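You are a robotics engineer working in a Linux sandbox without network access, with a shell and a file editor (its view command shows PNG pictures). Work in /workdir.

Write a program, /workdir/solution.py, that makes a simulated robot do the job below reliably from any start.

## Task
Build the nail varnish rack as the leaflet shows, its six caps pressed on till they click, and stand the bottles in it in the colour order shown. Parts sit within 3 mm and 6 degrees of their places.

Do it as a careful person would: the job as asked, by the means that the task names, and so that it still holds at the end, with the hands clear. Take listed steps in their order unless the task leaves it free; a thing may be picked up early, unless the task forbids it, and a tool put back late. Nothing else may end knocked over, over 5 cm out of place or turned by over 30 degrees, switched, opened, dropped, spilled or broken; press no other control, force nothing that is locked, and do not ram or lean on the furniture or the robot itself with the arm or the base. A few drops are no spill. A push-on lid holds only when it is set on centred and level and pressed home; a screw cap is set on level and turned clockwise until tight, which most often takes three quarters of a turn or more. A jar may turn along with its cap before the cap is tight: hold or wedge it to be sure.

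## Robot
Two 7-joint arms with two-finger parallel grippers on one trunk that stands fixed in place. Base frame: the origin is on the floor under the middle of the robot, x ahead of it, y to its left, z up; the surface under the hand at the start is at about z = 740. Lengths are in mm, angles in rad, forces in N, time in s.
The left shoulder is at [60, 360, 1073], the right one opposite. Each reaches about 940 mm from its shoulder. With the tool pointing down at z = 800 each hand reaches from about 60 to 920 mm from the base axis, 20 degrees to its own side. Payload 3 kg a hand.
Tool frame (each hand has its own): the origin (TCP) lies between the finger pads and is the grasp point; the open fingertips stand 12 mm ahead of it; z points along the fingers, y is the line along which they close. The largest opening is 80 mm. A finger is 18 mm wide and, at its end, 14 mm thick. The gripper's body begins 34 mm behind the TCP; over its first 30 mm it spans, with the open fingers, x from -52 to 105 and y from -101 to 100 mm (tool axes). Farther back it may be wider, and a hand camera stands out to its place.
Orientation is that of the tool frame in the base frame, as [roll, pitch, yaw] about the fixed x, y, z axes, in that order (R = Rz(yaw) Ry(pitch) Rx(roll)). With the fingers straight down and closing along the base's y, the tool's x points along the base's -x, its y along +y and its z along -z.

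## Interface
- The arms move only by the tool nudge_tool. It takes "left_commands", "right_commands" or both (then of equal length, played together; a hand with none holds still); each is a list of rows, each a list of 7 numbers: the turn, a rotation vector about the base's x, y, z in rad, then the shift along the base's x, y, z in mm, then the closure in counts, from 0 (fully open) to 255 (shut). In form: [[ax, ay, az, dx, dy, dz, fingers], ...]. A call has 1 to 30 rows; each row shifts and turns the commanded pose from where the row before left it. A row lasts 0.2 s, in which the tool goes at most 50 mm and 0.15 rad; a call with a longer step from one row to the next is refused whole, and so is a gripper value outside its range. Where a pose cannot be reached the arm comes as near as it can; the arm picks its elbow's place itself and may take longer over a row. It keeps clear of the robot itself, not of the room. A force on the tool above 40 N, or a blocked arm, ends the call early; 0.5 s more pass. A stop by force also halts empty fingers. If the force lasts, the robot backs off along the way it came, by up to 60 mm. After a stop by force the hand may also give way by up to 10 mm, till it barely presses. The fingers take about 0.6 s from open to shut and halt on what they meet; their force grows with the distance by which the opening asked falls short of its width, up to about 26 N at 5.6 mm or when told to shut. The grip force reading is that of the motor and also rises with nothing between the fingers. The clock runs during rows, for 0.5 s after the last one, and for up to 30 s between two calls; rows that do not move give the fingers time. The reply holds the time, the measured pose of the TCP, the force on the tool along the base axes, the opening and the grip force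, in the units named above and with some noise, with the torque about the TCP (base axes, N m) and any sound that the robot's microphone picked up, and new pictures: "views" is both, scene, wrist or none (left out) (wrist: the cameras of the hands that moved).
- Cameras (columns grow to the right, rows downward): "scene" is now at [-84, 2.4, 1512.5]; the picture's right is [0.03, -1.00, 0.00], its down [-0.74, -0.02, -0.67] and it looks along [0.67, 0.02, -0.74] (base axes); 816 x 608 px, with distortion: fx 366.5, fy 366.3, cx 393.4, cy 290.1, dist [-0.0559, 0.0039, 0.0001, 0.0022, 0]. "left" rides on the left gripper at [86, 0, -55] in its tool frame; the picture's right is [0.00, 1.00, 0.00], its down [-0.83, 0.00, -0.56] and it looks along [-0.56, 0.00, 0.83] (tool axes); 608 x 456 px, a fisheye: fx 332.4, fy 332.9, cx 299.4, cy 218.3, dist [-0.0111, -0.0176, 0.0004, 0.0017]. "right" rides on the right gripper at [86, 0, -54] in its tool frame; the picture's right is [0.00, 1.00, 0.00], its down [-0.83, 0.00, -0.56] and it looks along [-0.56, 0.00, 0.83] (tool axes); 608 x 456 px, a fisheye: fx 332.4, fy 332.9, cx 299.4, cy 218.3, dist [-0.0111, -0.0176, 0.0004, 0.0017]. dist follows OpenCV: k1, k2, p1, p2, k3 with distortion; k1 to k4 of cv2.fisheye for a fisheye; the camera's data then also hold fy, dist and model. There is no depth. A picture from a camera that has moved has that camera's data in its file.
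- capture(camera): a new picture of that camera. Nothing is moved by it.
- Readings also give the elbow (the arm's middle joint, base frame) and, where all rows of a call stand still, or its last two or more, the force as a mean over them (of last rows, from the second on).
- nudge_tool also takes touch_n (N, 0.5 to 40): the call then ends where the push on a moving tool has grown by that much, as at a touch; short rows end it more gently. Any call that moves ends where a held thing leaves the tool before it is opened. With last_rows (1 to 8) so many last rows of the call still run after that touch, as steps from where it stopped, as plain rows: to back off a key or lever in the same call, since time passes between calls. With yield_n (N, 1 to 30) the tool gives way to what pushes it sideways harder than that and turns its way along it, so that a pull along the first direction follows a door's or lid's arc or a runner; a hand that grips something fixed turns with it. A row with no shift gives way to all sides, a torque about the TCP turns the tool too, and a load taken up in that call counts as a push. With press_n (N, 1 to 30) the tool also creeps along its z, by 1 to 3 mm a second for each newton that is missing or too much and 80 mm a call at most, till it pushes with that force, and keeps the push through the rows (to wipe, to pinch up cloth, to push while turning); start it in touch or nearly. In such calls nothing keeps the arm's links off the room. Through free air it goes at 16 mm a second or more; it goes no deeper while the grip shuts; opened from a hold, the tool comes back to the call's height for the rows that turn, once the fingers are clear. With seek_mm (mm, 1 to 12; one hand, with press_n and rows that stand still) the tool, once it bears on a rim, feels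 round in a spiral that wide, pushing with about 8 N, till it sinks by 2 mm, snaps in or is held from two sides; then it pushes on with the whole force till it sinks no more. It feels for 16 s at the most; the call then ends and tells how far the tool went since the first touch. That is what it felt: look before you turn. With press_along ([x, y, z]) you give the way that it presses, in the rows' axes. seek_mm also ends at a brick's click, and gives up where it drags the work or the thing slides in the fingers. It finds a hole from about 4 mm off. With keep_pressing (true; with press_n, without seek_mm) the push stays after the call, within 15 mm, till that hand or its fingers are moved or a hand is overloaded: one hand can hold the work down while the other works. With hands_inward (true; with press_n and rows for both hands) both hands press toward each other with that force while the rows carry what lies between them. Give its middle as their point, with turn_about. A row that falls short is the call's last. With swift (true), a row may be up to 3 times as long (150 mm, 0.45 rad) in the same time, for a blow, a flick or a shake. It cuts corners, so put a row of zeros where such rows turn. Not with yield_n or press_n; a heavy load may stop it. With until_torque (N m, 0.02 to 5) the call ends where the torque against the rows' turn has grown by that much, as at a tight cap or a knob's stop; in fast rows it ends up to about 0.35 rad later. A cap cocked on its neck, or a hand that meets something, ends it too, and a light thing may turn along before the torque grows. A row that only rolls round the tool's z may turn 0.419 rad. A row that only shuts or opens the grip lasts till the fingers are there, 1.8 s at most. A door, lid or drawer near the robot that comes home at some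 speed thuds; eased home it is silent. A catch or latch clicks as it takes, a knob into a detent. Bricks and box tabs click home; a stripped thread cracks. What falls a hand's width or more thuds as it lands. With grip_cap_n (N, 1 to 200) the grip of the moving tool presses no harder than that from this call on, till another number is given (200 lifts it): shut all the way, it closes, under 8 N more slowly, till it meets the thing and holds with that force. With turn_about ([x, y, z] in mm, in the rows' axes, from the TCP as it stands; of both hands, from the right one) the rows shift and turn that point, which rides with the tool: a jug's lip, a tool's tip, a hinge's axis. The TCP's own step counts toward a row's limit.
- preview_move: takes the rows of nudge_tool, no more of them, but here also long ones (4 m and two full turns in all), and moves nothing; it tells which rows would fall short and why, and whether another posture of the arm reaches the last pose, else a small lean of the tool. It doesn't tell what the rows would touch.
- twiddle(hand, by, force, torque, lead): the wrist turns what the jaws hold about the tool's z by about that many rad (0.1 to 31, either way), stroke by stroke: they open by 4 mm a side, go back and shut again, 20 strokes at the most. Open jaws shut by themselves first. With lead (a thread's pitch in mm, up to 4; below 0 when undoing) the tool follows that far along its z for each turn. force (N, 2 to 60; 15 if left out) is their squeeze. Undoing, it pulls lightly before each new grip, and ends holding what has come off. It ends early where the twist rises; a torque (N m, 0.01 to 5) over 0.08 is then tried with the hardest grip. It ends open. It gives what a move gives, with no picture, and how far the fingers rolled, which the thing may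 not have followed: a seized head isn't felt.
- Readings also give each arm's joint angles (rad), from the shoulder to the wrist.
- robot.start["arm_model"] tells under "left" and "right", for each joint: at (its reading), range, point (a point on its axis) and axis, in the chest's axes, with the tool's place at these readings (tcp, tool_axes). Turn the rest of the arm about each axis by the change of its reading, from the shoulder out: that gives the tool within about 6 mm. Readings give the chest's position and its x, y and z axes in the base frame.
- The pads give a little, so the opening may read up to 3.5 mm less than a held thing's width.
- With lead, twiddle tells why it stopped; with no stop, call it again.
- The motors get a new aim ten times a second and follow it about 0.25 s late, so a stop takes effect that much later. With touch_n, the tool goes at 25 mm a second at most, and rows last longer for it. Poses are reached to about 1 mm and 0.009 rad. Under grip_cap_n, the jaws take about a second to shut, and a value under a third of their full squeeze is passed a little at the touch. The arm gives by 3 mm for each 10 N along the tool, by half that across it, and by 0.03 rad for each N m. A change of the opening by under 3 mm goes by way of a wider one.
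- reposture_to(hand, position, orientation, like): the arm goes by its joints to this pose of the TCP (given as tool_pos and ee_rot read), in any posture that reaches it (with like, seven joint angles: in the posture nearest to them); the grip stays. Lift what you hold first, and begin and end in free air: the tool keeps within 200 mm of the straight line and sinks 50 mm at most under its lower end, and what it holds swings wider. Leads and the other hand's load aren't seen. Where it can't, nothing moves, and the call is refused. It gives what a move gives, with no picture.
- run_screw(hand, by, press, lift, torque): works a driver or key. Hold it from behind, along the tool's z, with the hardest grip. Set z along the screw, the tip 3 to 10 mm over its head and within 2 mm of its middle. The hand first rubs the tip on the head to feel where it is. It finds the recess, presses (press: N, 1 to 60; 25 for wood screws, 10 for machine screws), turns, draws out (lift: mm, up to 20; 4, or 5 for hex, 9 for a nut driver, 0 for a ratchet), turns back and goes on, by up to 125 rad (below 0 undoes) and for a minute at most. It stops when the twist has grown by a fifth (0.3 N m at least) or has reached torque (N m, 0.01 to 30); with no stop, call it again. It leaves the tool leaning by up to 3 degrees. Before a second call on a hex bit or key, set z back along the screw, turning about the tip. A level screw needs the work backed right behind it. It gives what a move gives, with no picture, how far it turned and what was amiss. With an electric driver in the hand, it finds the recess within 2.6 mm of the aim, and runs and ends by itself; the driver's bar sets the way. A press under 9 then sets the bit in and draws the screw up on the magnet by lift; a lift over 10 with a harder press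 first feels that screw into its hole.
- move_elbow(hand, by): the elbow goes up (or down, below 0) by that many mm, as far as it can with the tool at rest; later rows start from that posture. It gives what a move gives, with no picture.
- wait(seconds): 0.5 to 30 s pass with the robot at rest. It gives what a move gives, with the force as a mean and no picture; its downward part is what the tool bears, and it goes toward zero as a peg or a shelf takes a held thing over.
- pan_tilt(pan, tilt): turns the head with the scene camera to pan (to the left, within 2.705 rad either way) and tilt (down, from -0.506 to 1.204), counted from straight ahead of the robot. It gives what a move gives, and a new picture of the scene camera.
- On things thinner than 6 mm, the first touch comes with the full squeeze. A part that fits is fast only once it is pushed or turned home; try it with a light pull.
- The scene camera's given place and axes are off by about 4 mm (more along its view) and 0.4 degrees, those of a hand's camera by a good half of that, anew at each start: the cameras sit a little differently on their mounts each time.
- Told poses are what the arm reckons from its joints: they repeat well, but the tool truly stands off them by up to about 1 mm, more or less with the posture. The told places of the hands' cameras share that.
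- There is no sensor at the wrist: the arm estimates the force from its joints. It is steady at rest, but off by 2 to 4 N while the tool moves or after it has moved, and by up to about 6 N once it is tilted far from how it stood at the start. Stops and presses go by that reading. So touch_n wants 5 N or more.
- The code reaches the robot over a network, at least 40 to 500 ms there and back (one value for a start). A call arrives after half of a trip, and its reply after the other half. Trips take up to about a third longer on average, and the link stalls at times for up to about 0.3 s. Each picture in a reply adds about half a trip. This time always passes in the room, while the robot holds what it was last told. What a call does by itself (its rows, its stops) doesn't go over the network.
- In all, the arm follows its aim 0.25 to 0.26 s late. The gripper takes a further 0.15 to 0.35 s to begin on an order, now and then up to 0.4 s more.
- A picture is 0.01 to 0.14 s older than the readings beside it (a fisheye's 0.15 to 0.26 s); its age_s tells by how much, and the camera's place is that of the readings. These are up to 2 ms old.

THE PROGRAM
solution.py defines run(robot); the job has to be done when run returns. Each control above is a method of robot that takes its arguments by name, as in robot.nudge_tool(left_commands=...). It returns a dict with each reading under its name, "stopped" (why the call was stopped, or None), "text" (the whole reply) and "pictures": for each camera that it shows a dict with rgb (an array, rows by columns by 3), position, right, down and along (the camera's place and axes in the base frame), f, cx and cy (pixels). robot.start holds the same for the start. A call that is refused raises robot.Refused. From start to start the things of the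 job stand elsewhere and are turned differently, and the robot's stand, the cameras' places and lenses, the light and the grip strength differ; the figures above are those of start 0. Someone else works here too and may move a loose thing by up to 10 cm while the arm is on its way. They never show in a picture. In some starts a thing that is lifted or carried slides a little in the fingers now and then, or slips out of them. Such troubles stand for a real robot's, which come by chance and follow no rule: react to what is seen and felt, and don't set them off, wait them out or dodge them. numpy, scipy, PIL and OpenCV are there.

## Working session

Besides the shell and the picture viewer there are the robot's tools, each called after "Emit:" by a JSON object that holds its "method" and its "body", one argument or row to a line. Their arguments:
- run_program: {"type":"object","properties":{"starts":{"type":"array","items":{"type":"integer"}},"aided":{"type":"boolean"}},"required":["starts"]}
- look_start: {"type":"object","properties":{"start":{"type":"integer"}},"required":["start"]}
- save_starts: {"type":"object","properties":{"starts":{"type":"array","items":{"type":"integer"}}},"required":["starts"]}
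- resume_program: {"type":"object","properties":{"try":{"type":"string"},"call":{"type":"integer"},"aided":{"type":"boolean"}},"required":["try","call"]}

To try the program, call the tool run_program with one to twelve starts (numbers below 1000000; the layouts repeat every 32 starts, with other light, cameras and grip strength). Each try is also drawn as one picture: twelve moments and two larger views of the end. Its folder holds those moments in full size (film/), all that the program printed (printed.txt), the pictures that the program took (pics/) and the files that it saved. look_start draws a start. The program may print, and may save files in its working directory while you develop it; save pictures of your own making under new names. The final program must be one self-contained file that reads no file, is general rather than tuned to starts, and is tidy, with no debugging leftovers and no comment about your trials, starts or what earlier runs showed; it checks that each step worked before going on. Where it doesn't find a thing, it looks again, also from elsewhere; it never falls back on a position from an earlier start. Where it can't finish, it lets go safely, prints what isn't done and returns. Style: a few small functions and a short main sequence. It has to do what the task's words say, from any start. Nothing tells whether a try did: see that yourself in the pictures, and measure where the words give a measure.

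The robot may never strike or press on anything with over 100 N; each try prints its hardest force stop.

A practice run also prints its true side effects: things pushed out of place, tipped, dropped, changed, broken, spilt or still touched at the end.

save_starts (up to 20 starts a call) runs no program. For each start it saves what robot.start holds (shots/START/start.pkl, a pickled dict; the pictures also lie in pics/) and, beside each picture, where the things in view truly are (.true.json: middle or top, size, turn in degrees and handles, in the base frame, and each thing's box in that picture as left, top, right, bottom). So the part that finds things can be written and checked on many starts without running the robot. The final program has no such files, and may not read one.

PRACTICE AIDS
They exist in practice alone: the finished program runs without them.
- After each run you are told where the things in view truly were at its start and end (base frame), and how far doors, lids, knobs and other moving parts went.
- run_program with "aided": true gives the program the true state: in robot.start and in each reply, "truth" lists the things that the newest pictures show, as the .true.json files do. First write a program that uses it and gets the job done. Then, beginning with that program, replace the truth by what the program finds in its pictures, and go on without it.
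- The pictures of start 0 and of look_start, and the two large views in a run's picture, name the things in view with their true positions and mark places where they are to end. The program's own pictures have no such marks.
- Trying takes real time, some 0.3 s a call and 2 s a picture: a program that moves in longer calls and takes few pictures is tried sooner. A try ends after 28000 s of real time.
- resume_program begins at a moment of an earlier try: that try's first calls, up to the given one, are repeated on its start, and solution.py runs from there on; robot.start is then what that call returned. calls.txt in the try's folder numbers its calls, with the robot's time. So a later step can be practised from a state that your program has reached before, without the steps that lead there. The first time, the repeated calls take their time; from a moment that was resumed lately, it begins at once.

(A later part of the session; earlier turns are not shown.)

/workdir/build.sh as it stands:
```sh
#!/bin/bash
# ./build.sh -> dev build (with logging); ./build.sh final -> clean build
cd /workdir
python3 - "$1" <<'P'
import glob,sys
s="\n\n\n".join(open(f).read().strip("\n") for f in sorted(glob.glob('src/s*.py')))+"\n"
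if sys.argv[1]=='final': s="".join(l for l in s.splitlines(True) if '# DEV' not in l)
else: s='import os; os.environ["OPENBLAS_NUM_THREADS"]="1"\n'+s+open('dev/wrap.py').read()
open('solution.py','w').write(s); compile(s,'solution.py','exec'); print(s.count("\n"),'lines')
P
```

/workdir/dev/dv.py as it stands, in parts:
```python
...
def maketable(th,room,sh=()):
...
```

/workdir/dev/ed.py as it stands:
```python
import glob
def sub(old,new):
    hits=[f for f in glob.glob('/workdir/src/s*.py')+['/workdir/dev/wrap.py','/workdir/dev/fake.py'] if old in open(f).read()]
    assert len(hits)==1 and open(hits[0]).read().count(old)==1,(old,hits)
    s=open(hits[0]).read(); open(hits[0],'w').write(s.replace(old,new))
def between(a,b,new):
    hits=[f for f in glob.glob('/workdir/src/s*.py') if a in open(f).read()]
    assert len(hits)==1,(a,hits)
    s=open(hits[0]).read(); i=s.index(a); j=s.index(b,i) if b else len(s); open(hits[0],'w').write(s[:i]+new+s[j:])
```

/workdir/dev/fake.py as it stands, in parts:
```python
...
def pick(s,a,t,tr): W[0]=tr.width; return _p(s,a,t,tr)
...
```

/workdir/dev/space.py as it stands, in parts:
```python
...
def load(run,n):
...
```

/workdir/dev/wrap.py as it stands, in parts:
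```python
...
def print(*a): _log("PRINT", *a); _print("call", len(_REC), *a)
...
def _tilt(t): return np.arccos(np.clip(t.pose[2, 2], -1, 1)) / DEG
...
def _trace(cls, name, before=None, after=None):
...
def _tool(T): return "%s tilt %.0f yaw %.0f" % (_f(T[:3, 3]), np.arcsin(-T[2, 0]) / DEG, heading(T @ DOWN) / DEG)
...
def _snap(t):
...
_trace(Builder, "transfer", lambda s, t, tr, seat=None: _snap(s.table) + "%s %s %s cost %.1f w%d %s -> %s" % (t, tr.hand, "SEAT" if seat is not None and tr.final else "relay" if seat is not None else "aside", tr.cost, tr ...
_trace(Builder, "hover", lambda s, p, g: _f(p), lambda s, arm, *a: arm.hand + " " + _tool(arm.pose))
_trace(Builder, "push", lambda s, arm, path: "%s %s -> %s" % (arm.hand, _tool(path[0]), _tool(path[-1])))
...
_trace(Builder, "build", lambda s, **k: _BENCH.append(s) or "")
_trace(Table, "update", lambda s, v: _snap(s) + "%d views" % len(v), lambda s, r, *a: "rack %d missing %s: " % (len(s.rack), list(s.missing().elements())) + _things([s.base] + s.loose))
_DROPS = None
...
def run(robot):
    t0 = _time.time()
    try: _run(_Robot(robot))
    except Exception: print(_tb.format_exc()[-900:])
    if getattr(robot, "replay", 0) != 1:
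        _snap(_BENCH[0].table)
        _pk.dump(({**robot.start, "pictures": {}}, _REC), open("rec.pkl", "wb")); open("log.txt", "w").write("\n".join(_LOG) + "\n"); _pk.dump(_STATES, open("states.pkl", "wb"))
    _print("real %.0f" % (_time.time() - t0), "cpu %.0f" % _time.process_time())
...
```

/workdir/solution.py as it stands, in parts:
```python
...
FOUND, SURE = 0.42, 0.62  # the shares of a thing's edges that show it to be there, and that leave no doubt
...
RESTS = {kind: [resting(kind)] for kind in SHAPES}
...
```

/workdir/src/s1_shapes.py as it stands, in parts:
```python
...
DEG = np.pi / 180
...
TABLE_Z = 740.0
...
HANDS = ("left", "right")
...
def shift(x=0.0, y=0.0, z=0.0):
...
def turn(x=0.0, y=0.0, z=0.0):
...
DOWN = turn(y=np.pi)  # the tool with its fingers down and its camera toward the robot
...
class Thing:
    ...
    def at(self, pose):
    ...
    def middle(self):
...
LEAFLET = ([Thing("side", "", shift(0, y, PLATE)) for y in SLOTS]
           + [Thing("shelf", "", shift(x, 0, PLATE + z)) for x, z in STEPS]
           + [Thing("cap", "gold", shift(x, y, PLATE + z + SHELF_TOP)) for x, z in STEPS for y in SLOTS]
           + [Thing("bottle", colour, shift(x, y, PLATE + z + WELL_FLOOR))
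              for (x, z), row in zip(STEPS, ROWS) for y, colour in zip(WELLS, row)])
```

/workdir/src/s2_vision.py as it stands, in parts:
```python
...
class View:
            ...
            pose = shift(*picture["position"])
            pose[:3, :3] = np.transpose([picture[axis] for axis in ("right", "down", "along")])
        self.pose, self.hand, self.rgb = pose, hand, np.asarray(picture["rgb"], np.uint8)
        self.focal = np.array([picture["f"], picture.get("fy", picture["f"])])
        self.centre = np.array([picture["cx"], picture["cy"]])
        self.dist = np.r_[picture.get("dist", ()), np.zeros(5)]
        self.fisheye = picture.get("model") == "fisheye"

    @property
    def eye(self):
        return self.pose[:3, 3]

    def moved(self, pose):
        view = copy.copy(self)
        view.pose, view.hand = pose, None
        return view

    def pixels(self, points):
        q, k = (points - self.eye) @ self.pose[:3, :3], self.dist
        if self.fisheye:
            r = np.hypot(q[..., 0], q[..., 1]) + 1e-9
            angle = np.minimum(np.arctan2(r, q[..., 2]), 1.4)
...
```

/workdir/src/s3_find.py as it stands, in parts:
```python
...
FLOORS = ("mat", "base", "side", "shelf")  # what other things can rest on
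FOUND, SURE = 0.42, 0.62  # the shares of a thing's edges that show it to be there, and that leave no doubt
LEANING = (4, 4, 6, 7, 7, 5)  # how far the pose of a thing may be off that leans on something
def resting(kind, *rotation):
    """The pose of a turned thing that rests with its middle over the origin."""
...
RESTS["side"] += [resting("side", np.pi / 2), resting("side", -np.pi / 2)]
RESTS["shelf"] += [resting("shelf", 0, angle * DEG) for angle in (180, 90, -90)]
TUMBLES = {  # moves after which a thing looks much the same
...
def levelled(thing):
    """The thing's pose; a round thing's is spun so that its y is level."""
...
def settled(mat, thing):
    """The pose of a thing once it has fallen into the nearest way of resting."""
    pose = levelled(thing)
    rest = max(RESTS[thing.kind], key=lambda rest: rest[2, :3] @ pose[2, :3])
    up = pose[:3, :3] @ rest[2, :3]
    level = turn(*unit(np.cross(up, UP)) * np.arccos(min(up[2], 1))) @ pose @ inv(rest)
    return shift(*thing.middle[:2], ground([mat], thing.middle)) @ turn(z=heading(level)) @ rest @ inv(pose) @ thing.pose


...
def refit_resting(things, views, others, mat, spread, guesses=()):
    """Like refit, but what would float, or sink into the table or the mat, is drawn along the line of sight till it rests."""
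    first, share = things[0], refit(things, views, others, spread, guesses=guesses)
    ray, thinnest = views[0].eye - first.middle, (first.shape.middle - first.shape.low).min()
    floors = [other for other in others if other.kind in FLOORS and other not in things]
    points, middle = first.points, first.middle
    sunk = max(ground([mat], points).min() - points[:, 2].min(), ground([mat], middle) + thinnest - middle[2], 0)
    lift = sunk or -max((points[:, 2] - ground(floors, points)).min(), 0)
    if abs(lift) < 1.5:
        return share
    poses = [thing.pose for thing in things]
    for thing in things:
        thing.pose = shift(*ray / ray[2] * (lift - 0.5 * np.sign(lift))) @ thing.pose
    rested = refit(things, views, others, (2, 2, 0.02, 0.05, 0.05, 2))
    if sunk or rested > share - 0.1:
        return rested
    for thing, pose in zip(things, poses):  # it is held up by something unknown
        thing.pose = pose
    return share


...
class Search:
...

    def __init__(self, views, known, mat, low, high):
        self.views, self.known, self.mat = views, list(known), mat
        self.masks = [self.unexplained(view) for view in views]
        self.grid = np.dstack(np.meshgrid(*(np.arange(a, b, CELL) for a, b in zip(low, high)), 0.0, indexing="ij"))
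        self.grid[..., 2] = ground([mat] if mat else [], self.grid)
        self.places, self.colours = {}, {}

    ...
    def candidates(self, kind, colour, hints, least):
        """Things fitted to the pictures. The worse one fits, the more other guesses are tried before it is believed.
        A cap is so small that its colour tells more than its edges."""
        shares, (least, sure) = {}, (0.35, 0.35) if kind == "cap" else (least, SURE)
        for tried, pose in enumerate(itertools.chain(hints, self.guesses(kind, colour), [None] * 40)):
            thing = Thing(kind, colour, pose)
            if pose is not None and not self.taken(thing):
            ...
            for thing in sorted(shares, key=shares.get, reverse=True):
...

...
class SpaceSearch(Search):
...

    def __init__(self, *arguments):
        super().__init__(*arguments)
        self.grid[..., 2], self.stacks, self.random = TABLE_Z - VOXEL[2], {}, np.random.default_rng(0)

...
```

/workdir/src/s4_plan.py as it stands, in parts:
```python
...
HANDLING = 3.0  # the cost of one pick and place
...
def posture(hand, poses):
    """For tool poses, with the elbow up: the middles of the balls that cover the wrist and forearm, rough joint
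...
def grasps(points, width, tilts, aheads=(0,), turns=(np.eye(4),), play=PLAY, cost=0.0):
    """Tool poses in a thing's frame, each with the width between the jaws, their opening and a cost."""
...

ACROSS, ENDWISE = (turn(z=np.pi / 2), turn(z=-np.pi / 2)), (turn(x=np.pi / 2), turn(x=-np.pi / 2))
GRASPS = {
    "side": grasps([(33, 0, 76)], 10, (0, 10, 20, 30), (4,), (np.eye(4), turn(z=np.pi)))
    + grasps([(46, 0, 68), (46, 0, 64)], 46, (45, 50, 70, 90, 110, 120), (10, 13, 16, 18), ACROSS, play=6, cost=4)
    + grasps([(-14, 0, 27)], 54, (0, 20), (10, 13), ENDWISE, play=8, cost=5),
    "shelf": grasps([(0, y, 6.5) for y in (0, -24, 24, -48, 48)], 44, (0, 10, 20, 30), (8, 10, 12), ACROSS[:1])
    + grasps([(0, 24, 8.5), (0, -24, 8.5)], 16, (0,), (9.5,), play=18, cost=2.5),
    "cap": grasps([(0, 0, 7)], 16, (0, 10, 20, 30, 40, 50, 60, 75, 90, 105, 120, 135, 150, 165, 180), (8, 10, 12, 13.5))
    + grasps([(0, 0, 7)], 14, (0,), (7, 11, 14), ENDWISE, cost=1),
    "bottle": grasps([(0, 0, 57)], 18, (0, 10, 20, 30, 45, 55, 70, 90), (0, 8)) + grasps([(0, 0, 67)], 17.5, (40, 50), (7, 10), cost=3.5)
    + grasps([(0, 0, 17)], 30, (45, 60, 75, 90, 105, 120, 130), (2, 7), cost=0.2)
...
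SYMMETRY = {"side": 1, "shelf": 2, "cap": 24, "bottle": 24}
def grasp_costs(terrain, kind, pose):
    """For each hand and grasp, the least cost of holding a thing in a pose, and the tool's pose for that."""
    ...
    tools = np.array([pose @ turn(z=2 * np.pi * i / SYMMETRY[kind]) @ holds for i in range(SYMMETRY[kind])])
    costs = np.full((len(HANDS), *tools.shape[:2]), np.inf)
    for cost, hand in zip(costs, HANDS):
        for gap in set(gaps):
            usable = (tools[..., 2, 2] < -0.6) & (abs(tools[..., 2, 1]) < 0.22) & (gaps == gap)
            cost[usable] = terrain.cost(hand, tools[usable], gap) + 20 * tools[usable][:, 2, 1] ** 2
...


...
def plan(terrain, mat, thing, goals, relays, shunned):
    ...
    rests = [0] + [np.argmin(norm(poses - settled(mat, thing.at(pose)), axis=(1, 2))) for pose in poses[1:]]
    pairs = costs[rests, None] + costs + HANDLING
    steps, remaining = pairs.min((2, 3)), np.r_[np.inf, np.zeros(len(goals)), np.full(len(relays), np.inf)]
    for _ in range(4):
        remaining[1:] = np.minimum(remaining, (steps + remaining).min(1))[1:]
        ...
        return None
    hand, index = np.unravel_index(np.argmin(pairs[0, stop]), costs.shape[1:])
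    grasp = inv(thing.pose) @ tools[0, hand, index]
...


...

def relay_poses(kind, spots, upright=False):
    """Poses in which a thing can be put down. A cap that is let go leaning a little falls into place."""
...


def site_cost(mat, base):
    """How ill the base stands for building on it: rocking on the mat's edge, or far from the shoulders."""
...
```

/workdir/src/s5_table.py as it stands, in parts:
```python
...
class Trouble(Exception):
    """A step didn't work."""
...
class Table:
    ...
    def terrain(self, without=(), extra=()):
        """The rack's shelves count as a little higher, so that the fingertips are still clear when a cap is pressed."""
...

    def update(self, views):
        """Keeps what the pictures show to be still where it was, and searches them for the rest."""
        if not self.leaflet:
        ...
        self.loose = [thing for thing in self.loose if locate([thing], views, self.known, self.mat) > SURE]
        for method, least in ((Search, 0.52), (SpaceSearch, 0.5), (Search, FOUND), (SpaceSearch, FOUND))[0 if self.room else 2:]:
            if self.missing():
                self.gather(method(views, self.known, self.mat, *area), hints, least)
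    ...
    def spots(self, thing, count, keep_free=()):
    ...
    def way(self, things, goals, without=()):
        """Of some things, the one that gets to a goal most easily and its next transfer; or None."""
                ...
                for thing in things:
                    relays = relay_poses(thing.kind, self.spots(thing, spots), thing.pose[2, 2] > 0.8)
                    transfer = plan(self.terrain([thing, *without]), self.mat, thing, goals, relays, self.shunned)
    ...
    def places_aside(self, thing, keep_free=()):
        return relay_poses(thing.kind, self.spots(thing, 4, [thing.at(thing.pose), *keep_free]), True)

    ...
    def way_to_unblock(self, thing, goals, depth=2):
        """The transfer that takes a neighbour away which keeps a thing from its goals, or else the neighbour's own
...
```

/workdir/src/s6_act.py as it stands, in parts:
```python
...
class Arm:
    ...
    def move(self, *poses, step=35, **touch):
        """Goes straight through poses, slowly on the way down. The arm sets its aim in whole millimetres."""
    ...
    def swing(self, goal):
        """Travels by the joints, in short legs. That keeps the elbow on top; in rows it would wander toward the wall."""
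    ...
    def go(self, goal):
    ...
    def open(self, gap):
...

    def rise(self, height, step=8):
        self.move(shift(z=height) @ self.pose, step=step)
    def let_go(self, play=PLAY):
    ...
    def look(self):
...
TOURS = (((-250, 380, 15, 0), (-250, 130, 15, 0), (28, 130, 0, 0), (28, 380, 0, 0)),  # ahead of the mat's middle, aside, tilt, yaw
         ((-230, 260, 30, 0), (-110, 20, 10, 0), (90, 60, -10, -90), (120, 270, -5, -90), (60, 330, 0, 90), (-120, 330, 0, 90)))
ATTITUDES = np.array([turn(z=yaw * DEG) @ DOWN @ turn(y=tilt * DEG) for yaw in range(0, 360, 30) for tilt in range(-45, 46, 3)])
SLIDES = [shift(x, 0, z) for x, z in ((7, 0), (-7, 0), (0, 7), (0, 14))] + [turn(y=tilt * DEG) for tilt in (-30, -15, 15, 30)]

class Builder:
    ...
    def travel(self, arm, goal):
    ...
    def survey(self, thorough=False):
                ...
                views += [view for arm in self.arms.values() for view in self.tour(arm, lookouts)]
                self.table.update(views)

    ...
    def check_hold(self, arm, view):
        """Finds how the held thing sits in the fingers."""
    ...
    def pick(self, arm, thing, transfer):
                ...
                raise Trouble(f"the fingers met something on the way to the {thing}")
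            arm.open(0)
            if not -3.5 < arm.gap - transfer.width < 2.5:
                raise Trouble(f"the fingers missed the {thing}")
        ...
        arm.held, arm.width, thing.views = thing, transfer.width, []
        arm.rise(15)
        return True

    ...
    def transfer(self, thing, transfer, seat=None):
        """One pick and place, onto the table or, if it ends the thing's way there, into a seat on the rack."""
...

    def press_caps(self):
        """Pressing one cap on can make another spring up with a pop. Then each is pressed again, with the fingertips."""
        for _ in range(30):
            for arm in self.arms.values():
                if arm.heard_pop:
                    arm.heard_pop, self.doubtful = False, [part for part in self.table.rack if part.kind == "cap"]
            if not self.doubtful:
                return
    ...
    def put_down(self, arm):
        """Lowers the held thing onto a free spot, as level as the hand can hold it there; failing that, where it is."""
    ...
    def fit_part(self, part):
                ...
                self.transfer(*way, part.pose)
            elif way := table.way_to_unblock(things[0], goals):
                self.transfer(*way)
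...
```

```bash
cd /workdir; python3 - <<'E'
exec(open('dev/ed.py').read())
# perception
sub('for angle in (180, 90, -90)]','for angle in (180, 90)]')
sub('''    if sunk or rested > share - 0.1:
''','''    if not -15 < lift < 0 or rested > share - 0.1:
''')
sub('''FOUND, SURE = 0.42, 0.62  # the shares of a thing's edges that show it to be there, and that leave no doubt''',
    '''FOUND, LIKELY, SURE = 0.42, 0.5, 0.62  # the shares of a thing's edges that show it to be there, with less and less doubt''')
sub('''    def __init__(self, views, known, mat, low, high):
        self.views, self.known, self.mat''','''    CAP_SHARE = 0.35  # a cap is so small that its colour tells more than its edges

    def __init__(self, views, known, mat, low, high):
        self.views, self.known, self.mat''')
sub('''        """Things fitted to the pictures. The worse one fits, the more other guesses are tried before it is believed.
        A cap is so small that its colour tells more than its edges."""
        shares, (least, sure) = {}, (0.35, 0.35) if kind == "cap" else (least, SURE)''',
'''        """Things fitted to the pictures. The worse one fits, the more other guesses are tried before it is believed."""
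        shares, (least, sure) = {}, (self.CAP_SHARE,) * 2 if kind == "cap" else (least, SURE)''')
sub('''    def __init__(self, *arguments):
        super().__init__(*arguments)''','''    CAP_SHARE = FOUND

    def __init__(self, *arguments):
        super().__init__(*arguments)''')
sub('''    def update(self, views):
        """Keeps what the pictures show to be still where it was, and searches them for the rest."""''',
'''    def update(self, views, lenient):
        """Keeps what the pictures show to be still where it was, and searches them for the rest. Once things may have
        fallen, a poor fit counts only if `lenient`."""''')
sub('''        for method, least in ((Search, 0.52), (SpaceSearch, 0.5), (Search, FOUND), (SpaceSearch, FOUND))[0 if self.room else 2:]:
''','''        stages = itertools.product((LIKELY, FOUND)[:1 + lenient], (Search, SpaceSearch))
        for least, method in stages if self.room else [(FOUND, Search)]:
''')
sub('self.table.update(views)','self.table.update(views, lenient=lookouts is TOURS[-1])')
sub('''_trace(Table, "update", lambda s, v: _snap(s) + "%d views" % len(v), lambda s, r, *a:''','''_trace(Table, "update", lambda s, v, **k: _snap(s) + "%d views" % len(v), lambda s, r, *a, **k:''')
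sub('''    """The pose of a thing once it has fallen into the nearest way of resting."""
    pose = levelled(thing)
    rest = max(RESTS[thing.kind], key=lambda rest: rest[2, :3] @ pose[2, :3])''',
'''    """The pose of a thing once it has fallen onto the face that lies under its middle."""
    pose = levelled(thing)
    rest = max(RESTS[thing.kind], key=lambda rest: rest[2, :3] @ pose[2, :3] / thing.at(rest).middle[2])''')
# grasps
sub('''ACROSS, ENDWISE = (turn(z=np.pi / 2), turn(z=-np.pi / 2)), (turn(x=np.pi / 2), turn(x=-np.pi / 2))
''','''def askew(*angles):
    return [turn(y=angle * DEG) @ ACROSS[0] for angle in angles]


ACROSS, ENDWISE = (turn(z=np.pi / 2), turn(z=-np.pi / 2)), (turn(x=np.pi / 2), turn(x=-np.pi / 2))
''')
sub('''    + grasps([(0, 24, 8.5), (0, -24, 8.5)], 16, (0,), (9.5,), play=18, cost=2.5),''',
'''    + grasps([(0, 24, 8.5), (0, -24, 8.5)], 16, (0,), (9.5,), play=18, cost=2.5)
    + grasps([(0, y, 6.5) for y in (24, -24)], 44, (150, 165, 180), (8, 11), ACROSS[:1])
    + grasps([(0, y, 6.5) for y in (0, -30, 30)], 44.5, (0, 25, 155, 180), (1, 5), askew(30, -30), cost=3)
    + grasps([(15, y, 6.5) for y in (24, -24)], 13, (0, 25), (0, 7), askew(90), play=18, cost=1),''')
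sub('''    costs = np.full((len(HANDS), *tools.shape[:2]), np.inf)
''','''    costs = np.full((len(HANDS), *tools.shape[:2]), np.inf)
    downward, sideways = (0.6, 0.22) if SYMMETRY[kind] > 2 else (0.49, 0.55)  # limits of the tool's lean
''')
sub('(tools[..., 2, 2] < -0.6) & (abs(tools[..., 2, 1]) < 0.22)','(tools[..., 2, 2] < -downward) & (abs(tools[..., 2, 1]) < sideways)')
sub('''    pairs = costs[rests, None] + costs + HANDLING
    steps, remaining = pairs.min((2, 3)), np.r_[np.inf, np.zeros(len(goals)), np.full(len(relays), np.inf)]
''','''    steps = np.array([(costs[rest] + costs).min((1, 2)) for rest in rests]) + HANDLING
    remaining = np.r_[np.inf, np.zeros(len(goals)), np.full(len(relays), np.inf)]
''')
sub('np.argmin(pairs[0, stop])','np.argmin(costs[0] + costs[stop])')
between('def relay_poses','def site_cost','''def relay_poses(kind, spots, upright):
    """Poses in which a thing can be put down. A cap or shelf that is let go leaning falls into place."""
    leans = {"cap": (18, 105), "shelf": (30, 65, 150)}.get(kind, ())
    rests = (RESTS[kind] + [resting(kind, 0, lean * DEG) for lean in leans])[:1 if upright else None]
    turns = [1 if SYMMETRY[kind] > 2 and abs(rest[2, 2]) > 0.99 else 8 for rest in rests]
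    return [spot @ turn(z=2 * np.pi * i / count) @ rest for spot in spots for rest, count in zip(rests, turns) for i in range(count)]


''')
sub('self.spots(thing, spots), thing.pose[2, 2] > 0.8)','self.spots(thing, spots), thing.upright)')
sub('''[thing.at(thing.pose), *keep_free]), True)''','''[thing.at(thing.pose), *keep_free]), thing.upright or thing.kind != "shelf")''')
sub('''    @property
    def points(self):''','''    @property
    def upright(self):
        return self.pose[2, 2] > 0.96

    @property
    def points(self):''')
# handover
sub('''    def rise(self, height, step=8):''','''    def grip(self, thing, grasp, width):
        """Shuts the fingers on a thing; `grasp` is the tool's planned pose in its frame."""
        self.open(0)
        if not -3.5 < self.gap - width < 2.5:
            raise Trouble(f"the fingers missed the {thing}")
        miss = inv(self.pose) @ thing.pose @ grasp
        self.hold = shift(miss[0, 3], 0, miss[2, 3]) @ turn(y=miss[0, 2]) @ inv(grasp)
        self.held, self.width, thing.views = thing, width, []

    def rise(self, height, step=8):''')
between('''            arm.open(0)
            if not -3.5''','''        arm.rise(15)
        return True''','''            arm.grip(thing, transfer.grasp, transfer.width)
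''')
sub('''    def press_caps(self):''','''    def turn_over(self, shelf, transfer):
        """Hangs a shelf that lay upside down between the hands; the other one takes it from its top and puts it down."""
        giver, taker = sorted(self.arms.values(), key=lambda arm: arm.hand != transfer.hand)
        if not transfer.final:
            self.transfer(shelf, transfer)
        elif self.pick(giver, shelf, transfer):
            self.travel(giver, transfer.target @ transfer.grasp)
            self.check_hold(giver, giver.look())
            grasp = shift(y=-48 * np.sign(inv(giver.hold)[1, 3])) @ RESTS["shelf"][1] @ inv(giver.hold)
            taker.open(70)
            taker.swing(shelf.pose @ grasp @ BACK)
            taker.go(shelf.pose @ grasp)
            taker.grip(shelf, grasp, transfer.width)
            giver.open(70)
            giver.move(giver.pose @ BACK)
            self.put_down(taker)
            taker.let_go()

    def press_caps(self):''')
sub('''SLIDES = [''','''HANDOVERS = [shift(480, 0, TABLE_Z + 230) @ turn(z=angle) @ turn(x=np.pi / 2) for angle in (0, np.pi)]  # of a shelf
BACK = shift(z=-80)
SLIDES = [''')
sub('''            elif way := table.way_to_unblock(things[0], goals):''','''            elif way := table.way([thing for thing in things if thing.kind == "shelf" and thing.pose[2, 2] < 0], HANDOVERS):
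                self.turn_over(*way)
            elif way := table.way_to_unblock(things[0], goals):''')
sub('''_trace(Builder, "hover"''','''_trace(Builder, "turn_over", lambda s, t, tr: _snap(s.table) + "%s final %s cost %.1f %s -> %s" % (tr.hand, tr.final, tr.cost, _tool(t.pose @ tr.grasp), _tool(tr.target @ tr.grasp)))
_trace(Builder, "hover"''')
E
./build.sh; grep -n "update(" dev/*.py; cat dev/fake.py
```

```text
1771 lines
dev/fake.py:9:        for h in HANDS: r.update({h+'_tool_pos':s.T[h][:3,3].copy(),h+'_ee_rot':Rotation.from_matrix(s.T[h][:3,:3]).as_euler('xyz'),h+'_finger_gap':s.g[h],h+'_joint angles':[0]*7,h+'_contact_force':[0,0,0]})
dev/first.py:5:    n=int(run.split('start')[1]); T=truth(n%32); t=Table(); t0=time.time(); t.update(views)
dev/resurvey.py:11:    t0=time.time(); t.update(views)
dev/space.py:17:    try: t.update(views)
dev/wrap.py:60:            _plan.update({k: (rnd.integers(1, n + 1), rnd.uniform(0.1, 1)) for k, n in _DROPS.items()})
# dry run of planning with a perfect kinematic robot and known things: fake.py LAYOUT | RUN CALL
__name__='x'; exec(open('dev/push.py').read())
class Fake:
    replay=1
    class Refused(Exception): pass
    def __init__(s): s.T={'left':shift(602,285,1072)@DOWN,'right':shift(642,-189,1018)@DOWN}; s.g={h:80 for h in HANDS}; s.t=0; s.start=s.reply()
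    def reply(s):
        r={'stopped':None,'text':'time snap'}
        for h in HANDS: r.update({h+'_tool_pos':s.T[h][:3,3].copy(),h+'_ee_rot':Rotation.from_matrix(s.T[h][:3,:3]).as_euler('xyz'),h+'_finger_gap':s.g[h],h+'_joint angles':[0]*7,h+'_contact_force':[0,0,0]})
        return r
    def reposture_to(s,hand,position,orientation,like):
        s.T[hand]=shift(*position); s.T[hand][:3,:3]=Rotation.from_euler('xyz',orientation).as_matrix(); s.t+=2; LEGS.append((hand,s.T[hand].copy(),like)); return s.reply()
    def nudge_tool(s,left_commands=None,right_commands=None,**k):
        h='left' if left_commands else 'right'; s.t+=.8
        for r in left_commands or right_commands:
            assert norm(r[:3])<=.15 and norm(r[3:6])<=50,r
            s.T[h][:3,:3]=turn(*r[:3])[:3,:3]@s.T[h][:3,:3]; s.T[h][:3,3]+=r[3:6]; s.g[h]=80*(1-r[6]/255) if r[6]<255 else W[0]; s.t+=.2
        return s.reply()
LEGS=[]; W=[0]; _p=Builder.pick
def pick(s,a,t,tr): W[0]=tr.width; return _p(s,a,t,tr)
Builder.pick=pick; Arm.look=lambda s:None; refit_resting=refit=lambda *a,**k:.9
a=sys.argv[1]
TAB=loadtable(a,int(sys.argv[2])) if 'start' in a else maketable(*pickle.load(open(f'tables/{a}.pkl','rb'))) if os.path.exists(f'tables/{a}.pkl') else truthtable(int(a))
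exec(os.environ.get('EDIT',''))
def survey(s,*a): s.table=TAB
Builder.survey=survey
R=Fake(); run(R); _print("\n".join(l for l in _LOG if ' lower' not in l and not ('SEAT cost 3' in l) and 'build' not in l),R.t)
pickle.dump(LEGS,open(f'/tmp/legs_{a}.pkl','wb'))
```

```bash
cd /workdir; python3 - <<'E'
exec(open('dev/ed.py').read())
sub('shift(480, 0, TABLE_Z + 230)','shift(480, 0, TABLE_Z + 250)')
sub('''        for arm in self.arms.values():
            if arm.held:
                self.put_down(arm)
            if arm.pose[2, 3] < TABLE_Z + 220:''','''        for arm in sorted(self.arms.values(), key=lambda arm: bool(arm.held)):
            if arm.held:
                self.put_down(arm)
            if arm.closure == 255 or arm.pose[2, 3] < TABLE_Z + 220:''')
E
sed -i 's/t.update(views)/t.update(views,lenient=len(views)>8)/' dev/first.py dev/resurvey.py dev/space.py
for a in 180 90 35 62 120; do echo "== $a"; EDIT="s=[x for x in TAB.loose if x.kind=='shelf'][0]; s.pose=s.pose@resting('shelf',0,$a*DEG); TAB.loose=[x for x in TAB.loose if x.kind!='cap']" python3 dev/fake.py 3 2>&1 | grep -v "fit \|Trouble: no gold" | cut -c1-200 | head -12; done
```

```text
== 180
Still running in the background as job /tmp/bash_jobs.1000/bb787bdbb7ba (pid 9782).
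```

```bash
cd /workdir; ps aux | grep fake.py | head -3; kill -INT $(pgrep -f "dev/fake.py" | tail -1); sleep 3; cat /tmp/bash_jobs.1000/bb787bdbb7ba/stdout | cut -c1-200; kill -- -$(cat /tmp/bash_jobs.1000/bb787bdbb7ba/pid)
```

```text
agent     9807  0.0  0.0   4320  2652 ?        S    03:33   0:00 grep fake.py
== 180
Traceback (most recent call last):
  File "/workdir/dev/fake.py", line 27, in <module>
    R=Fake(); run(R); _print("\n".join(l for l in _LOG if ' lower' not in l and not ('SEAT cost 3' in l) and 'build' not in l),R.t)
              ~~~^^^
  File "/workdir/dev/wrap.py", line 83, in run
    try: _run(_Robot(robot))
         ~~~~^^^^^^^^^^^^^^^
  File "/workdir/src/s6_act.py", line 467, in run
    if builder.build(thorough=count > 1):
       ~~~~~~~~~~~~~^^^^^^^^^^^^^^^^^^^^
  File "/workdir/dev/wrap.py", line 37, in new
    r = old(self, *a, **k)
== 90
```

```bash
cd /workdir; cat > dev/flip.py <<'E'
exec(open('dev/dv.py').read())
t=maketable(*pickle.load(open('tables/3.pkl','rb')))
s=[x for x in t.loose if x.kind=='shelf'][0]; P=s.pose
for H in HANDOVERS:
    c,tools=grasp_costs(t.terrain([s]),'shelf',H)
    for h in (0,1):
        for i in np.flatnonzero(np.isfinite(c[h])):
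            if GRASPS['shelf'][i][0][2,2]>0: print(HANDS[h],i,c[h,i].round(1),tools[h,i][:3,2],tools[h,i][:3,0],posture(HANDS[h],tools[h,i][None])[1])
for a in (180,90,35,62,120):
    s.pose=P@resting('shelf',0,a*DEG); t0=time.time()
    for name,goals in (('seat',[t.base.pose@LEAFLET[2].pose]),('over',HANDOVERS)):
        w=t.way([s],goals); print(a,name,'%.0fs'%(time.time()-t0),w and (w[1].hand,w[1].final,round(w[1].cost,1),w[1].width,_tool(s.pose@w[1].grasp),'->',_tool(w[1].target@w[1].grasp),_tilt(s.at(w[1].target)).round()),flush=True)
E
timeout 400 python3 dev/flip.py
```

```text
180 seat 5s None
180 over 11s None
90 seat 3s ('left', np.False_, np.float64(12.8), 13, '[720.4 210.8 782.8] tilt -0 yaw -90', '->', '[411.0 263.7 776.3] tilt 0 yaw -0', np.float64(65.0))
90 over 8s None
35 seat 3s ('left', np.True_, np.float64(14.4), 44.5, '[720.8 234.8 768.7] tilt -0 yaw -90', '->', '[478.9 -50.9 792.7] tilt -0 yaw -61', np.float64(0.0))
35 over 8s None
62 seat 5s ('left', np.False_, np.float64(17.9), 13, '[713.3 210.8 781.5] tilt -0 yaw -90', '->', '[411.0 263.7 776.3] tilt 0 yaw -0', np.float64(65.0))
62 over 10s None
120 seat 5s ('left', np.False_, np.float64(20.0), 13, '[727.9 210.8 781.1] tilt -0 yaw -90', '->', '[411.0 263.7 776.3] tilt 0 yaw -0', np.float64(65.0))
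120 over 10s None
```

```bash
cd /workdir; sed -i 's/else (0.49, 0.55)/else (0.49, 0.45)/' src/s4_plan.py; cat > /tmp/h.py <<'E'
exec(open('dev/dv.py').read())
for x,z in ((480,990),(400,990),(560,990),(480,940),(600,990),(650,990)):
  for sgn in (1,-1):
    T=shift(x,7,z)@turn(z=sgn*np.pi/2)@DOWN@turn(y=sgn*60*DEG)
    b,j,c=posture('left',T[None]); print(x,z,T[:3,2],T[:3,0],j,c,'square',np.cos(j[0,4]).round(2))
E
python3 /tmp/h.py; python3 - <<'E'
import pickle,glob
s=pickle.load(open(sorted(glob.glob('/workdir/shots/*/start.pkl'))[0],'rb'))
print(s['arm_model']['left'])
E
```

```text
480 990 [-0.   -0.87 -0.5 ] [-0.   -0.5   0.87] [[-0.51  0.05  0.    2.48 -1.45  0.53 -1.26]] [inf] square 0.12
480 990 [ 0.   -0.87 -0.5 ] [-0.    0.5  -0.87] [[-0.51  0.05  0.    2.48 -1.45  0.53  1.89]] [inf] square 0.12
400 990 [-0.   -0.87 -0.5 ] [-0.   -0.5   0.87] [[-0.63 -0.13 -0.    2.7  -1.59  0.42 -1.26]] [inf] square -0.02
400 990 [ 0.   -0.87 -0.5 ] [-0.    0.5  -0.87] [[-0.63 -0.13 -0.    2.7  -1.59  0.42  1.88]] [inf] square -0.02
560 990 [-0.   -0.87 -0.5 ] [-0.   -0.5   0.87] [[-0.42  0.22  0.    2.24 -1.33  0.62 -1.29]] [inf] square 0.23
560 990 [ 0.   -0.87 -0.5 ] [-0.    0.5  -0.87] [[-0.42  0.22  0.    2.24 -1.33  0.62  1.85]] [inf] square 0.23
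480 940 [-0.   -0.87 -0.5 ] [-0.   -0.5   0.87] [[-0.51  0.16  0.    2.47 -1.56  0.5  -1.14]] [inf] square 0.01
480 940 [ 0.   -0.87 -0.5 ] [-0.    0.5  -0.87] [[-0.51  0.16  0.    2.47 -1.56  0.5   2.  ]] [inf] square 0.01
600 990 [-0.   -0.87 -0.5 ] [-0.   -0.5   0.87] [[-0.39  0.31  0.    2.11 -1.28  0.66 -1.31]] [inf] square 0.28
600 990 [ 0.   -0.87 -0.5 ] [-0.    0.5  -0.87] [[-0.39  0.31  0.    2.11 -1.28  0.66  1.83]] [inf] square 0.28
650 990 [-0.   -0.87 -0.5 ] [-0.   -0.5   0.87] [[-0.35  0.43  0.    1.93 -1.23  0.71 -1.36]] [1.41] square 0.34
650 990 [ 0.   -0.87 -0.5 ] [-0.    0.5  -0.87] [[-0.35  0.43  0.    1.93 -1.23  0.71  1.78]] [1.45] square 0.34
{'at': [0.09791, -0.00105, 0.04049, 2.0656, 0.00017, 1.07757, 0.13875], 'range': [[-2.86234, 2.86234], [-1.72788, 1.72788], [-2.86234, 2.86234], [0.10472, 3.03687], [-2.86234, 2.86234], [-0.57596, 3.12414], [-3.64774, 2.07694]], 'point': [[60.0, 360.0, 0.0], [60.0, 360.0, 0.0], [59.7, 360.0, 316.0], [141.4, 348.6, 316.1], [515.0, 296.6, 206.7], [515.0, 296.6, 206.7], [602.1, 284.5, 99.7]], 'axis': [[0.0, 0.0, -1.0], [0.0978, 0.9952, 0.0], [0.001, -0.0001, -1.0], [0.138, 0.9904, 0.0], [-0.8721, 0.1215, 0.474], [0.1379, 0.9904, -0.0001], [0.0006, 0.0, 1.0]], 'slides': [False, False, False, False, False, False, False], 'tcp': [602.0, 284.5, -0.3], 'tool_axes': [[-1.0, -0.0004, 0.0006], [-0.0004, 1.0, 0.0], [-0.0006, 0.0, -1.0]]}
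```

```bash
cd /workdir; cat > /tmp/h.py <<'E'
exec(open('dev/dv.py').read())
for lean in (60,55):
 for z in (970,1000,1030,1060,1090):
  print(lean,z,[ (x,np.cos(posture('left',(shift(x,7,z)@turn(z=np.pi/2)@DOWN@turn(y=lean*DEG))[None])[1][0,4]).round(2).item()) for x in (480,520,560,600,640,680,720)])
E
python3 /tmp/h.py
```

```text
60 970 [(480, 0.08), (520, 0.14), (560, 0.2), (600, 0.26), (640, 0.31), (680, 0.35), (720, 0.39)]
60 1000 [(480, 0.14), (520, 0.2), (560, 0.25), (600, 0.3), (640, 0.34), (680, 0.38), (720, 0.42)]
60 1030 [(480, 0.21), (520, 0.25), (560, 0.3), (600, 0.33), (640, 0.37), (680, 0.4), (720, 0.44)]
60 1060 [(480, 0.27), (520, 0.31), (560, 0.34), (600, 0.37), (640, 0.4), (680, 0.43), (720, 0.46)]
60 1090 [(480, 0.33), (520, 0.36), (560, 0.38), (600, 0.4), (640, 0.43), (680, 0.45), (720, 0.47)]
55 970 [(480, 0.19), (520, 0.25), (560, 0.31), (600, 0.36), (640, 0.41), (680, 0.45), (720, 0.49)]
55 1000 [(480, 0.26), (520, 0.31), (560, 0.36), (600, 0.4), (640, 0.44), (680, 0.48), (720, 0.51)]
55 1030 [(480, 0.33), (520, 0.37), (560, 0.4), (600, 0.44), (640, 0.47), (680, 0.5), (720, 0.53)]
55 1060 [(480, 0.39), (520, 0.42), (560, 0.45), (600, 0.47), (640, 0.5), (680, 0.52), (720, 0.55)]
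55 1090 [(480, 0.45), (520, 0.47), (560, 0.48), (600, 0.5), (640, 0.52), (680, 0.54), (720, 0.56)]
```

```bash
cd /workdir; sed -i 's/shift(480, 0, TABLE_Z + 250)/shift(620, 0, TABLE_Z + 290)/' src/s6_act.py; timeout 400 python3 dev/flip.py; python3 dev/resume.py 021_start231 267; grep -n "DROP" runs/021_start231/log.txt; sed -n 265,269p runs/021_start231/calls.txt | cut -c1-150
```

```text
left 108 6.1 [-0.   -0.87 -0.5 ] [-0.    0.5  -0.87] [[-0.38  0.33  0.    2.03 -1.24  0.68  1.77]]
left 111 4.9 [-0.   -0.87 -0.5 ] [ 0.   -0.5   0.87] [[-0.37  0.26  0.    2.01 -1.18  0.72 -1.45]]
left 114 6.3 [-0.   -0.87 -0.5 ] [-0.    0.5  -0.87] [[-0.37  0.33  0.    2.03 -1.23  0.69  1.77]]
left 117 5.1 [-0.   -0.87 -0.5 ] [ 0.   -0.5   0.87] [[-0.37  0.26  0.    2.02 -1.18  0.73 -1.45]]
left 120 6.6 [-0.   -0.87 -0.5 ] [-0.    0.5  -0.87] [[-0.37  0.26  0.    2.01 -1.18  0.72  1.69]]
left 123 5.8 [-0.   -0.87 -0.5 ] [ 0.   -0.5   0.87] [[-0.38  0.33  0.    2.03 -1.24  0.68 -1.37]]
left 126 6.8 [-0.   -0.87 -0.5 ] [-0.    0.5  -0.87] [[-0.37  0.26  0.    2.02 -1.18  0.73  1.69]]
left 129 6.0 [-0.   -0.87 -0.5 ] [ 0.   -0.5   0.87] [[-0.37  0.33  0.    2.03 -1.23  0.69 -1.37]]
right 123 7.7 [-0.   -0.87 -0.5 ] [ 0.   -0.5   0.87] [[ 0.83  1.06  0.    0.75 -0.96  1.98 -1.19]]
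left 123 7.7 [ 0.    0.87 -0.5 ] [0.   0.5  0.87] [[-0.83  1.06  0.    0.75  0.96  1.98  1.19]]
right 108 6.1 [ 0.    0.87 -0.5 ] [ 0.   -0.5  -0.87] [[ 0.38  0.33  0.    2.03  1.24  0.68 -1.77]]
right 111 4.9 [ 0.    0.87 -0.5 ] [0.   0.5  0.87] [[0.37 0.26 0.   2.01 1.18 0.72 1.45]]
right 114 6.3 [ 0.    0.87 -0.5 ] [ 0.   -0.5  -0.87] [[ 0.37  0.33  0.    2.03  1.23  0.69 -1.77]]
right 117 5.1 [ 0.    0.87 -0.5 ] [0.   0.5  0.87] [[0.37 0.26 0.   2.02 1.18 0.73 1.45]]
right 120 6.6 [ 0.    0.87 -0.5 ] [ 0.   -0.5  -0.87] [[ 0.37  0.26  0.    2.01  1.18  0.72 -1.69]]
right 123 5.8 [ 0.    0.87 -0.5 ] [0.   0.5  0.87] [[0.38 0.33 0.   2.03 1.24 0.68 1.37]]
right 126 6.8 [ 0.    0.87 -0.5 ] [ 0.   -0.5  -0.87] [[ 0.37  0.26  0.    2.02  1.18  0.73 -1.69]]
right 129 6.0 [ 0.    0.87 -0.5 ] [0.   0.5  0.87] [[0.37 0.33 0.   2.03 1.23 0.69 1.37]]
180 seat 4s None
180 over 6s ('left', np.True_, np.float64(13.4), 44, '[720.4 216.3 761.8] tilt -30 yaw 90', '->', '[620.0 3.0 1011.5] tilt 60 yaw -90', np.float64(90.0))
90 seat 2s ('left', np.False_, np.float64(12.8), 13, '[720.4 210.8 782.8] tilt -0 yaw -90', '->', '[411.0 263.7 776.3] tilt 0 yaw -0', np.float64(65.0))
90 over 6s ('left', np.False_, np.float64(18.8), 13, '[720.4 210.8 782.8] tilt -0 yaw -90', '->', '[411.0 263.7 776.3] tilt 0 yaw -0', np.float64(65.0))
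35 seat 4s ('left', np.False_, np.float64(15.6), 44.5, '[720.8 232.7 768.2] tilt -25 yaw -92', '->', '[389.1 270.0 761.2] tilt -25 yaw -0', np.float64(30.0))
35 over 8s ('left', np.False_, np.float64(21.6), 44.5, '[720.8 232.7 768.2] tilt -25 yaw -92', '->', '[389.1 400.0 761.2] tilt -25 yaw -0', np.float64(30.0))
62 seat 0s None
62 over 1s None
120 seat 0s None
120 over 1s None
1771 lines
38:98 DROP side [654.9 107.5 875.1] tilt -16 yaw -177
82:266 DROP shelf [606.5 153.5 897.6] tilt 1 yaw -74
265 534.4 s reposture_to
266 535.8 s reposture_to
267 537.4 s nudge_tool
268 538.8 s nudge_tool
269 540.7 s nudge_tool
```

```bash
cd /workdir; sed -i 's/else (0.49, 0.45)/else (0.49, 0.495)/' src/s4_plan.py; python3 dev/resume.py 021_start231 267 "LEAFLET[5:] = []"
```

```text
1771 lines
```

```bash
cd /workdir; cat > dev/r.sh <<'E'
# r.sh RUN CALL [kind]: resume build that stops when it gets to fitting that kind
python3 dev/resume.py $1 $2 "b.fit_part=(lambda f: lambda p: f(p) if p.kind!='${3:-cap}' else 1/0)(b.fit_part)"
E
sed -i 's/except Exception: print(_tb.format_exc()\[-900:\])/except ZeroDivisionError: print("TEST END")\n    except Exception: print(_tb.format_exc()[-900:])/' dev/wrap.py; bash dev/r.sh 021_start231 267; cat dev/l.sh
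```

```text
1772 lines
# l.sh RUN a b : compact log
echo "== $1"; r=$1; case $r in *start*) ;; *) r=$(ls -d runs/*_start$1 | tail -1 | xargs basename);; esac
awk -v a=$2 -v b=$3 '$1>=a && $1<=b' runs/$r/log.txt | grep -v " build \|update [0-9]\|> touch" | sed -E 's/; (red|orange|yellow|green|teal|blue|purple|pink|white'"${K:-|gold}"') [^;]*//g; s/ +/ /g; s/gold cap/cap/; s/share //; s/(-?[0-9]{2,})\.[0-9]/\1/g; s/\[[^]]*\] \[[^]]*\] at /@/; s/ fit / /; s/PRINT Trouble//; s/transfer //' | cut -c1-${W:-190}
```

Emit:
{"method": "resume_program", "body": {
  "try": "021_start231",
  "call": 267,
  "aided": true
}}

```text
start 231: the program ran to its end; ended at 1725 s after 548 calls; force stops 0; side effects: none; picture: runs/023_start231/film.png
truly, at the start (base frame, mm): rack base middle [612.0, 54.0, 757.0], turned 93.0 degrees; stepped rack side middle [688.0, -78.0, 798.0], turned -90.0 degrees; stepped rack side middle [688.0, -124.0, 798.0], turned -90.0 degrees; rack shelf middle [556.0, 335.0, 752.0], turned -90.0 degrees; red varnish bottle middle [485.0, -113.0, 778.0], turned -12.0 degrees; orange varnish bottle middle [682.0, -379.0, 755.0], turned 3.0 degrees; yellow varnish bottle middle [444.0, -212.0, 778.0], turned 169.0 degrees; rack shelf middle [405.0, 265.0, 746.0], turned 40.0 degrees; green varnish bottle middle [744.0, 64.0, 784.0], turned -6.0 degrees; teal varnish bottle middle [587.0, -233.0, 784.0], turned -154.0 degrees; blue varnish bottle middle [604.0, -382.0, 778.0], turned 130.0 degrees; rack shelf middle [702.0, 372.0, 752.0], turned 134.0 degrees; purple varnish bottle middle [873.0, -313.0, 778.0], turned 0.0 degrees; pink varnish bottle middle [726.0, -177.0, 784.0], turned 139.0 degrees; white varnish bottle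 middle [812.0, -51.0, 784.0], turned 129.0 degrees; gold end cap middle [762.0, 184.0, 753.0], turned 59.0 degrees
truly, at the end (base frame, mm): rack base middle [612.0, 54.0, 757.0], turned 93.0 degrees; stepped rack side middle [608.0, 142.0, 808.0], turned -87.0 degrees; stepped rack side middle [616.0, -34.0, 808.0], turned -88.0 degrees; rack shelf middle [566.0, 52.0, 788.0], turned -87.0 degrees; red varnish bottle middle [485.0, -113.0, 778.0], turned -12.0 degrees; orange varnish bottle middle [682.0, -379.0, 755.0], turned 3.0 degrees; yellow varnish bottle middle [444.0, -212.0, 778.0], turned 169.0 degrees; rack shelf middle [612.0, 54.0, 816.0], turned 93.0 degrees; green varnish bottle middle [744.0, 64.0, 784.0], turned -6.0 degrees; teal varnish bottle middle [587.0, -233.0, 784.0], turned -154.0 degrees; blue varnish bottle middle [604.0, -382.0, 778.0], turned 130.0 degrees; rack shelf middle [657.0, 55.0, 844.0], turned 92.0 degrees; purple varnish bottle middle [873.0, -313.0, 778.0], turned 0.0 degrees; pink varnish bottle middle [726.0, -177.0, 784.0], turned 139.0 degrees; white varnish bottle middle [812.0, -51.0, 784.0], turned 129.0 degrees; gold end cap middle [762.0, 184.0, 753.0], turned 59.0 degrees
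call 34 Trouble: the shelf isn't where it was.
call 70 Trouble: the left arm fell short.
call 194 Trouble: the shelf isn't where it was.
call 231 Trouble: the left arm fell short.
call 314 Trouble: the shelf slipped out of the fingers.
call 390 Trouble: there is no way to fit the shelf.
call 544 TEST END
real 1979 cpu 1152
```

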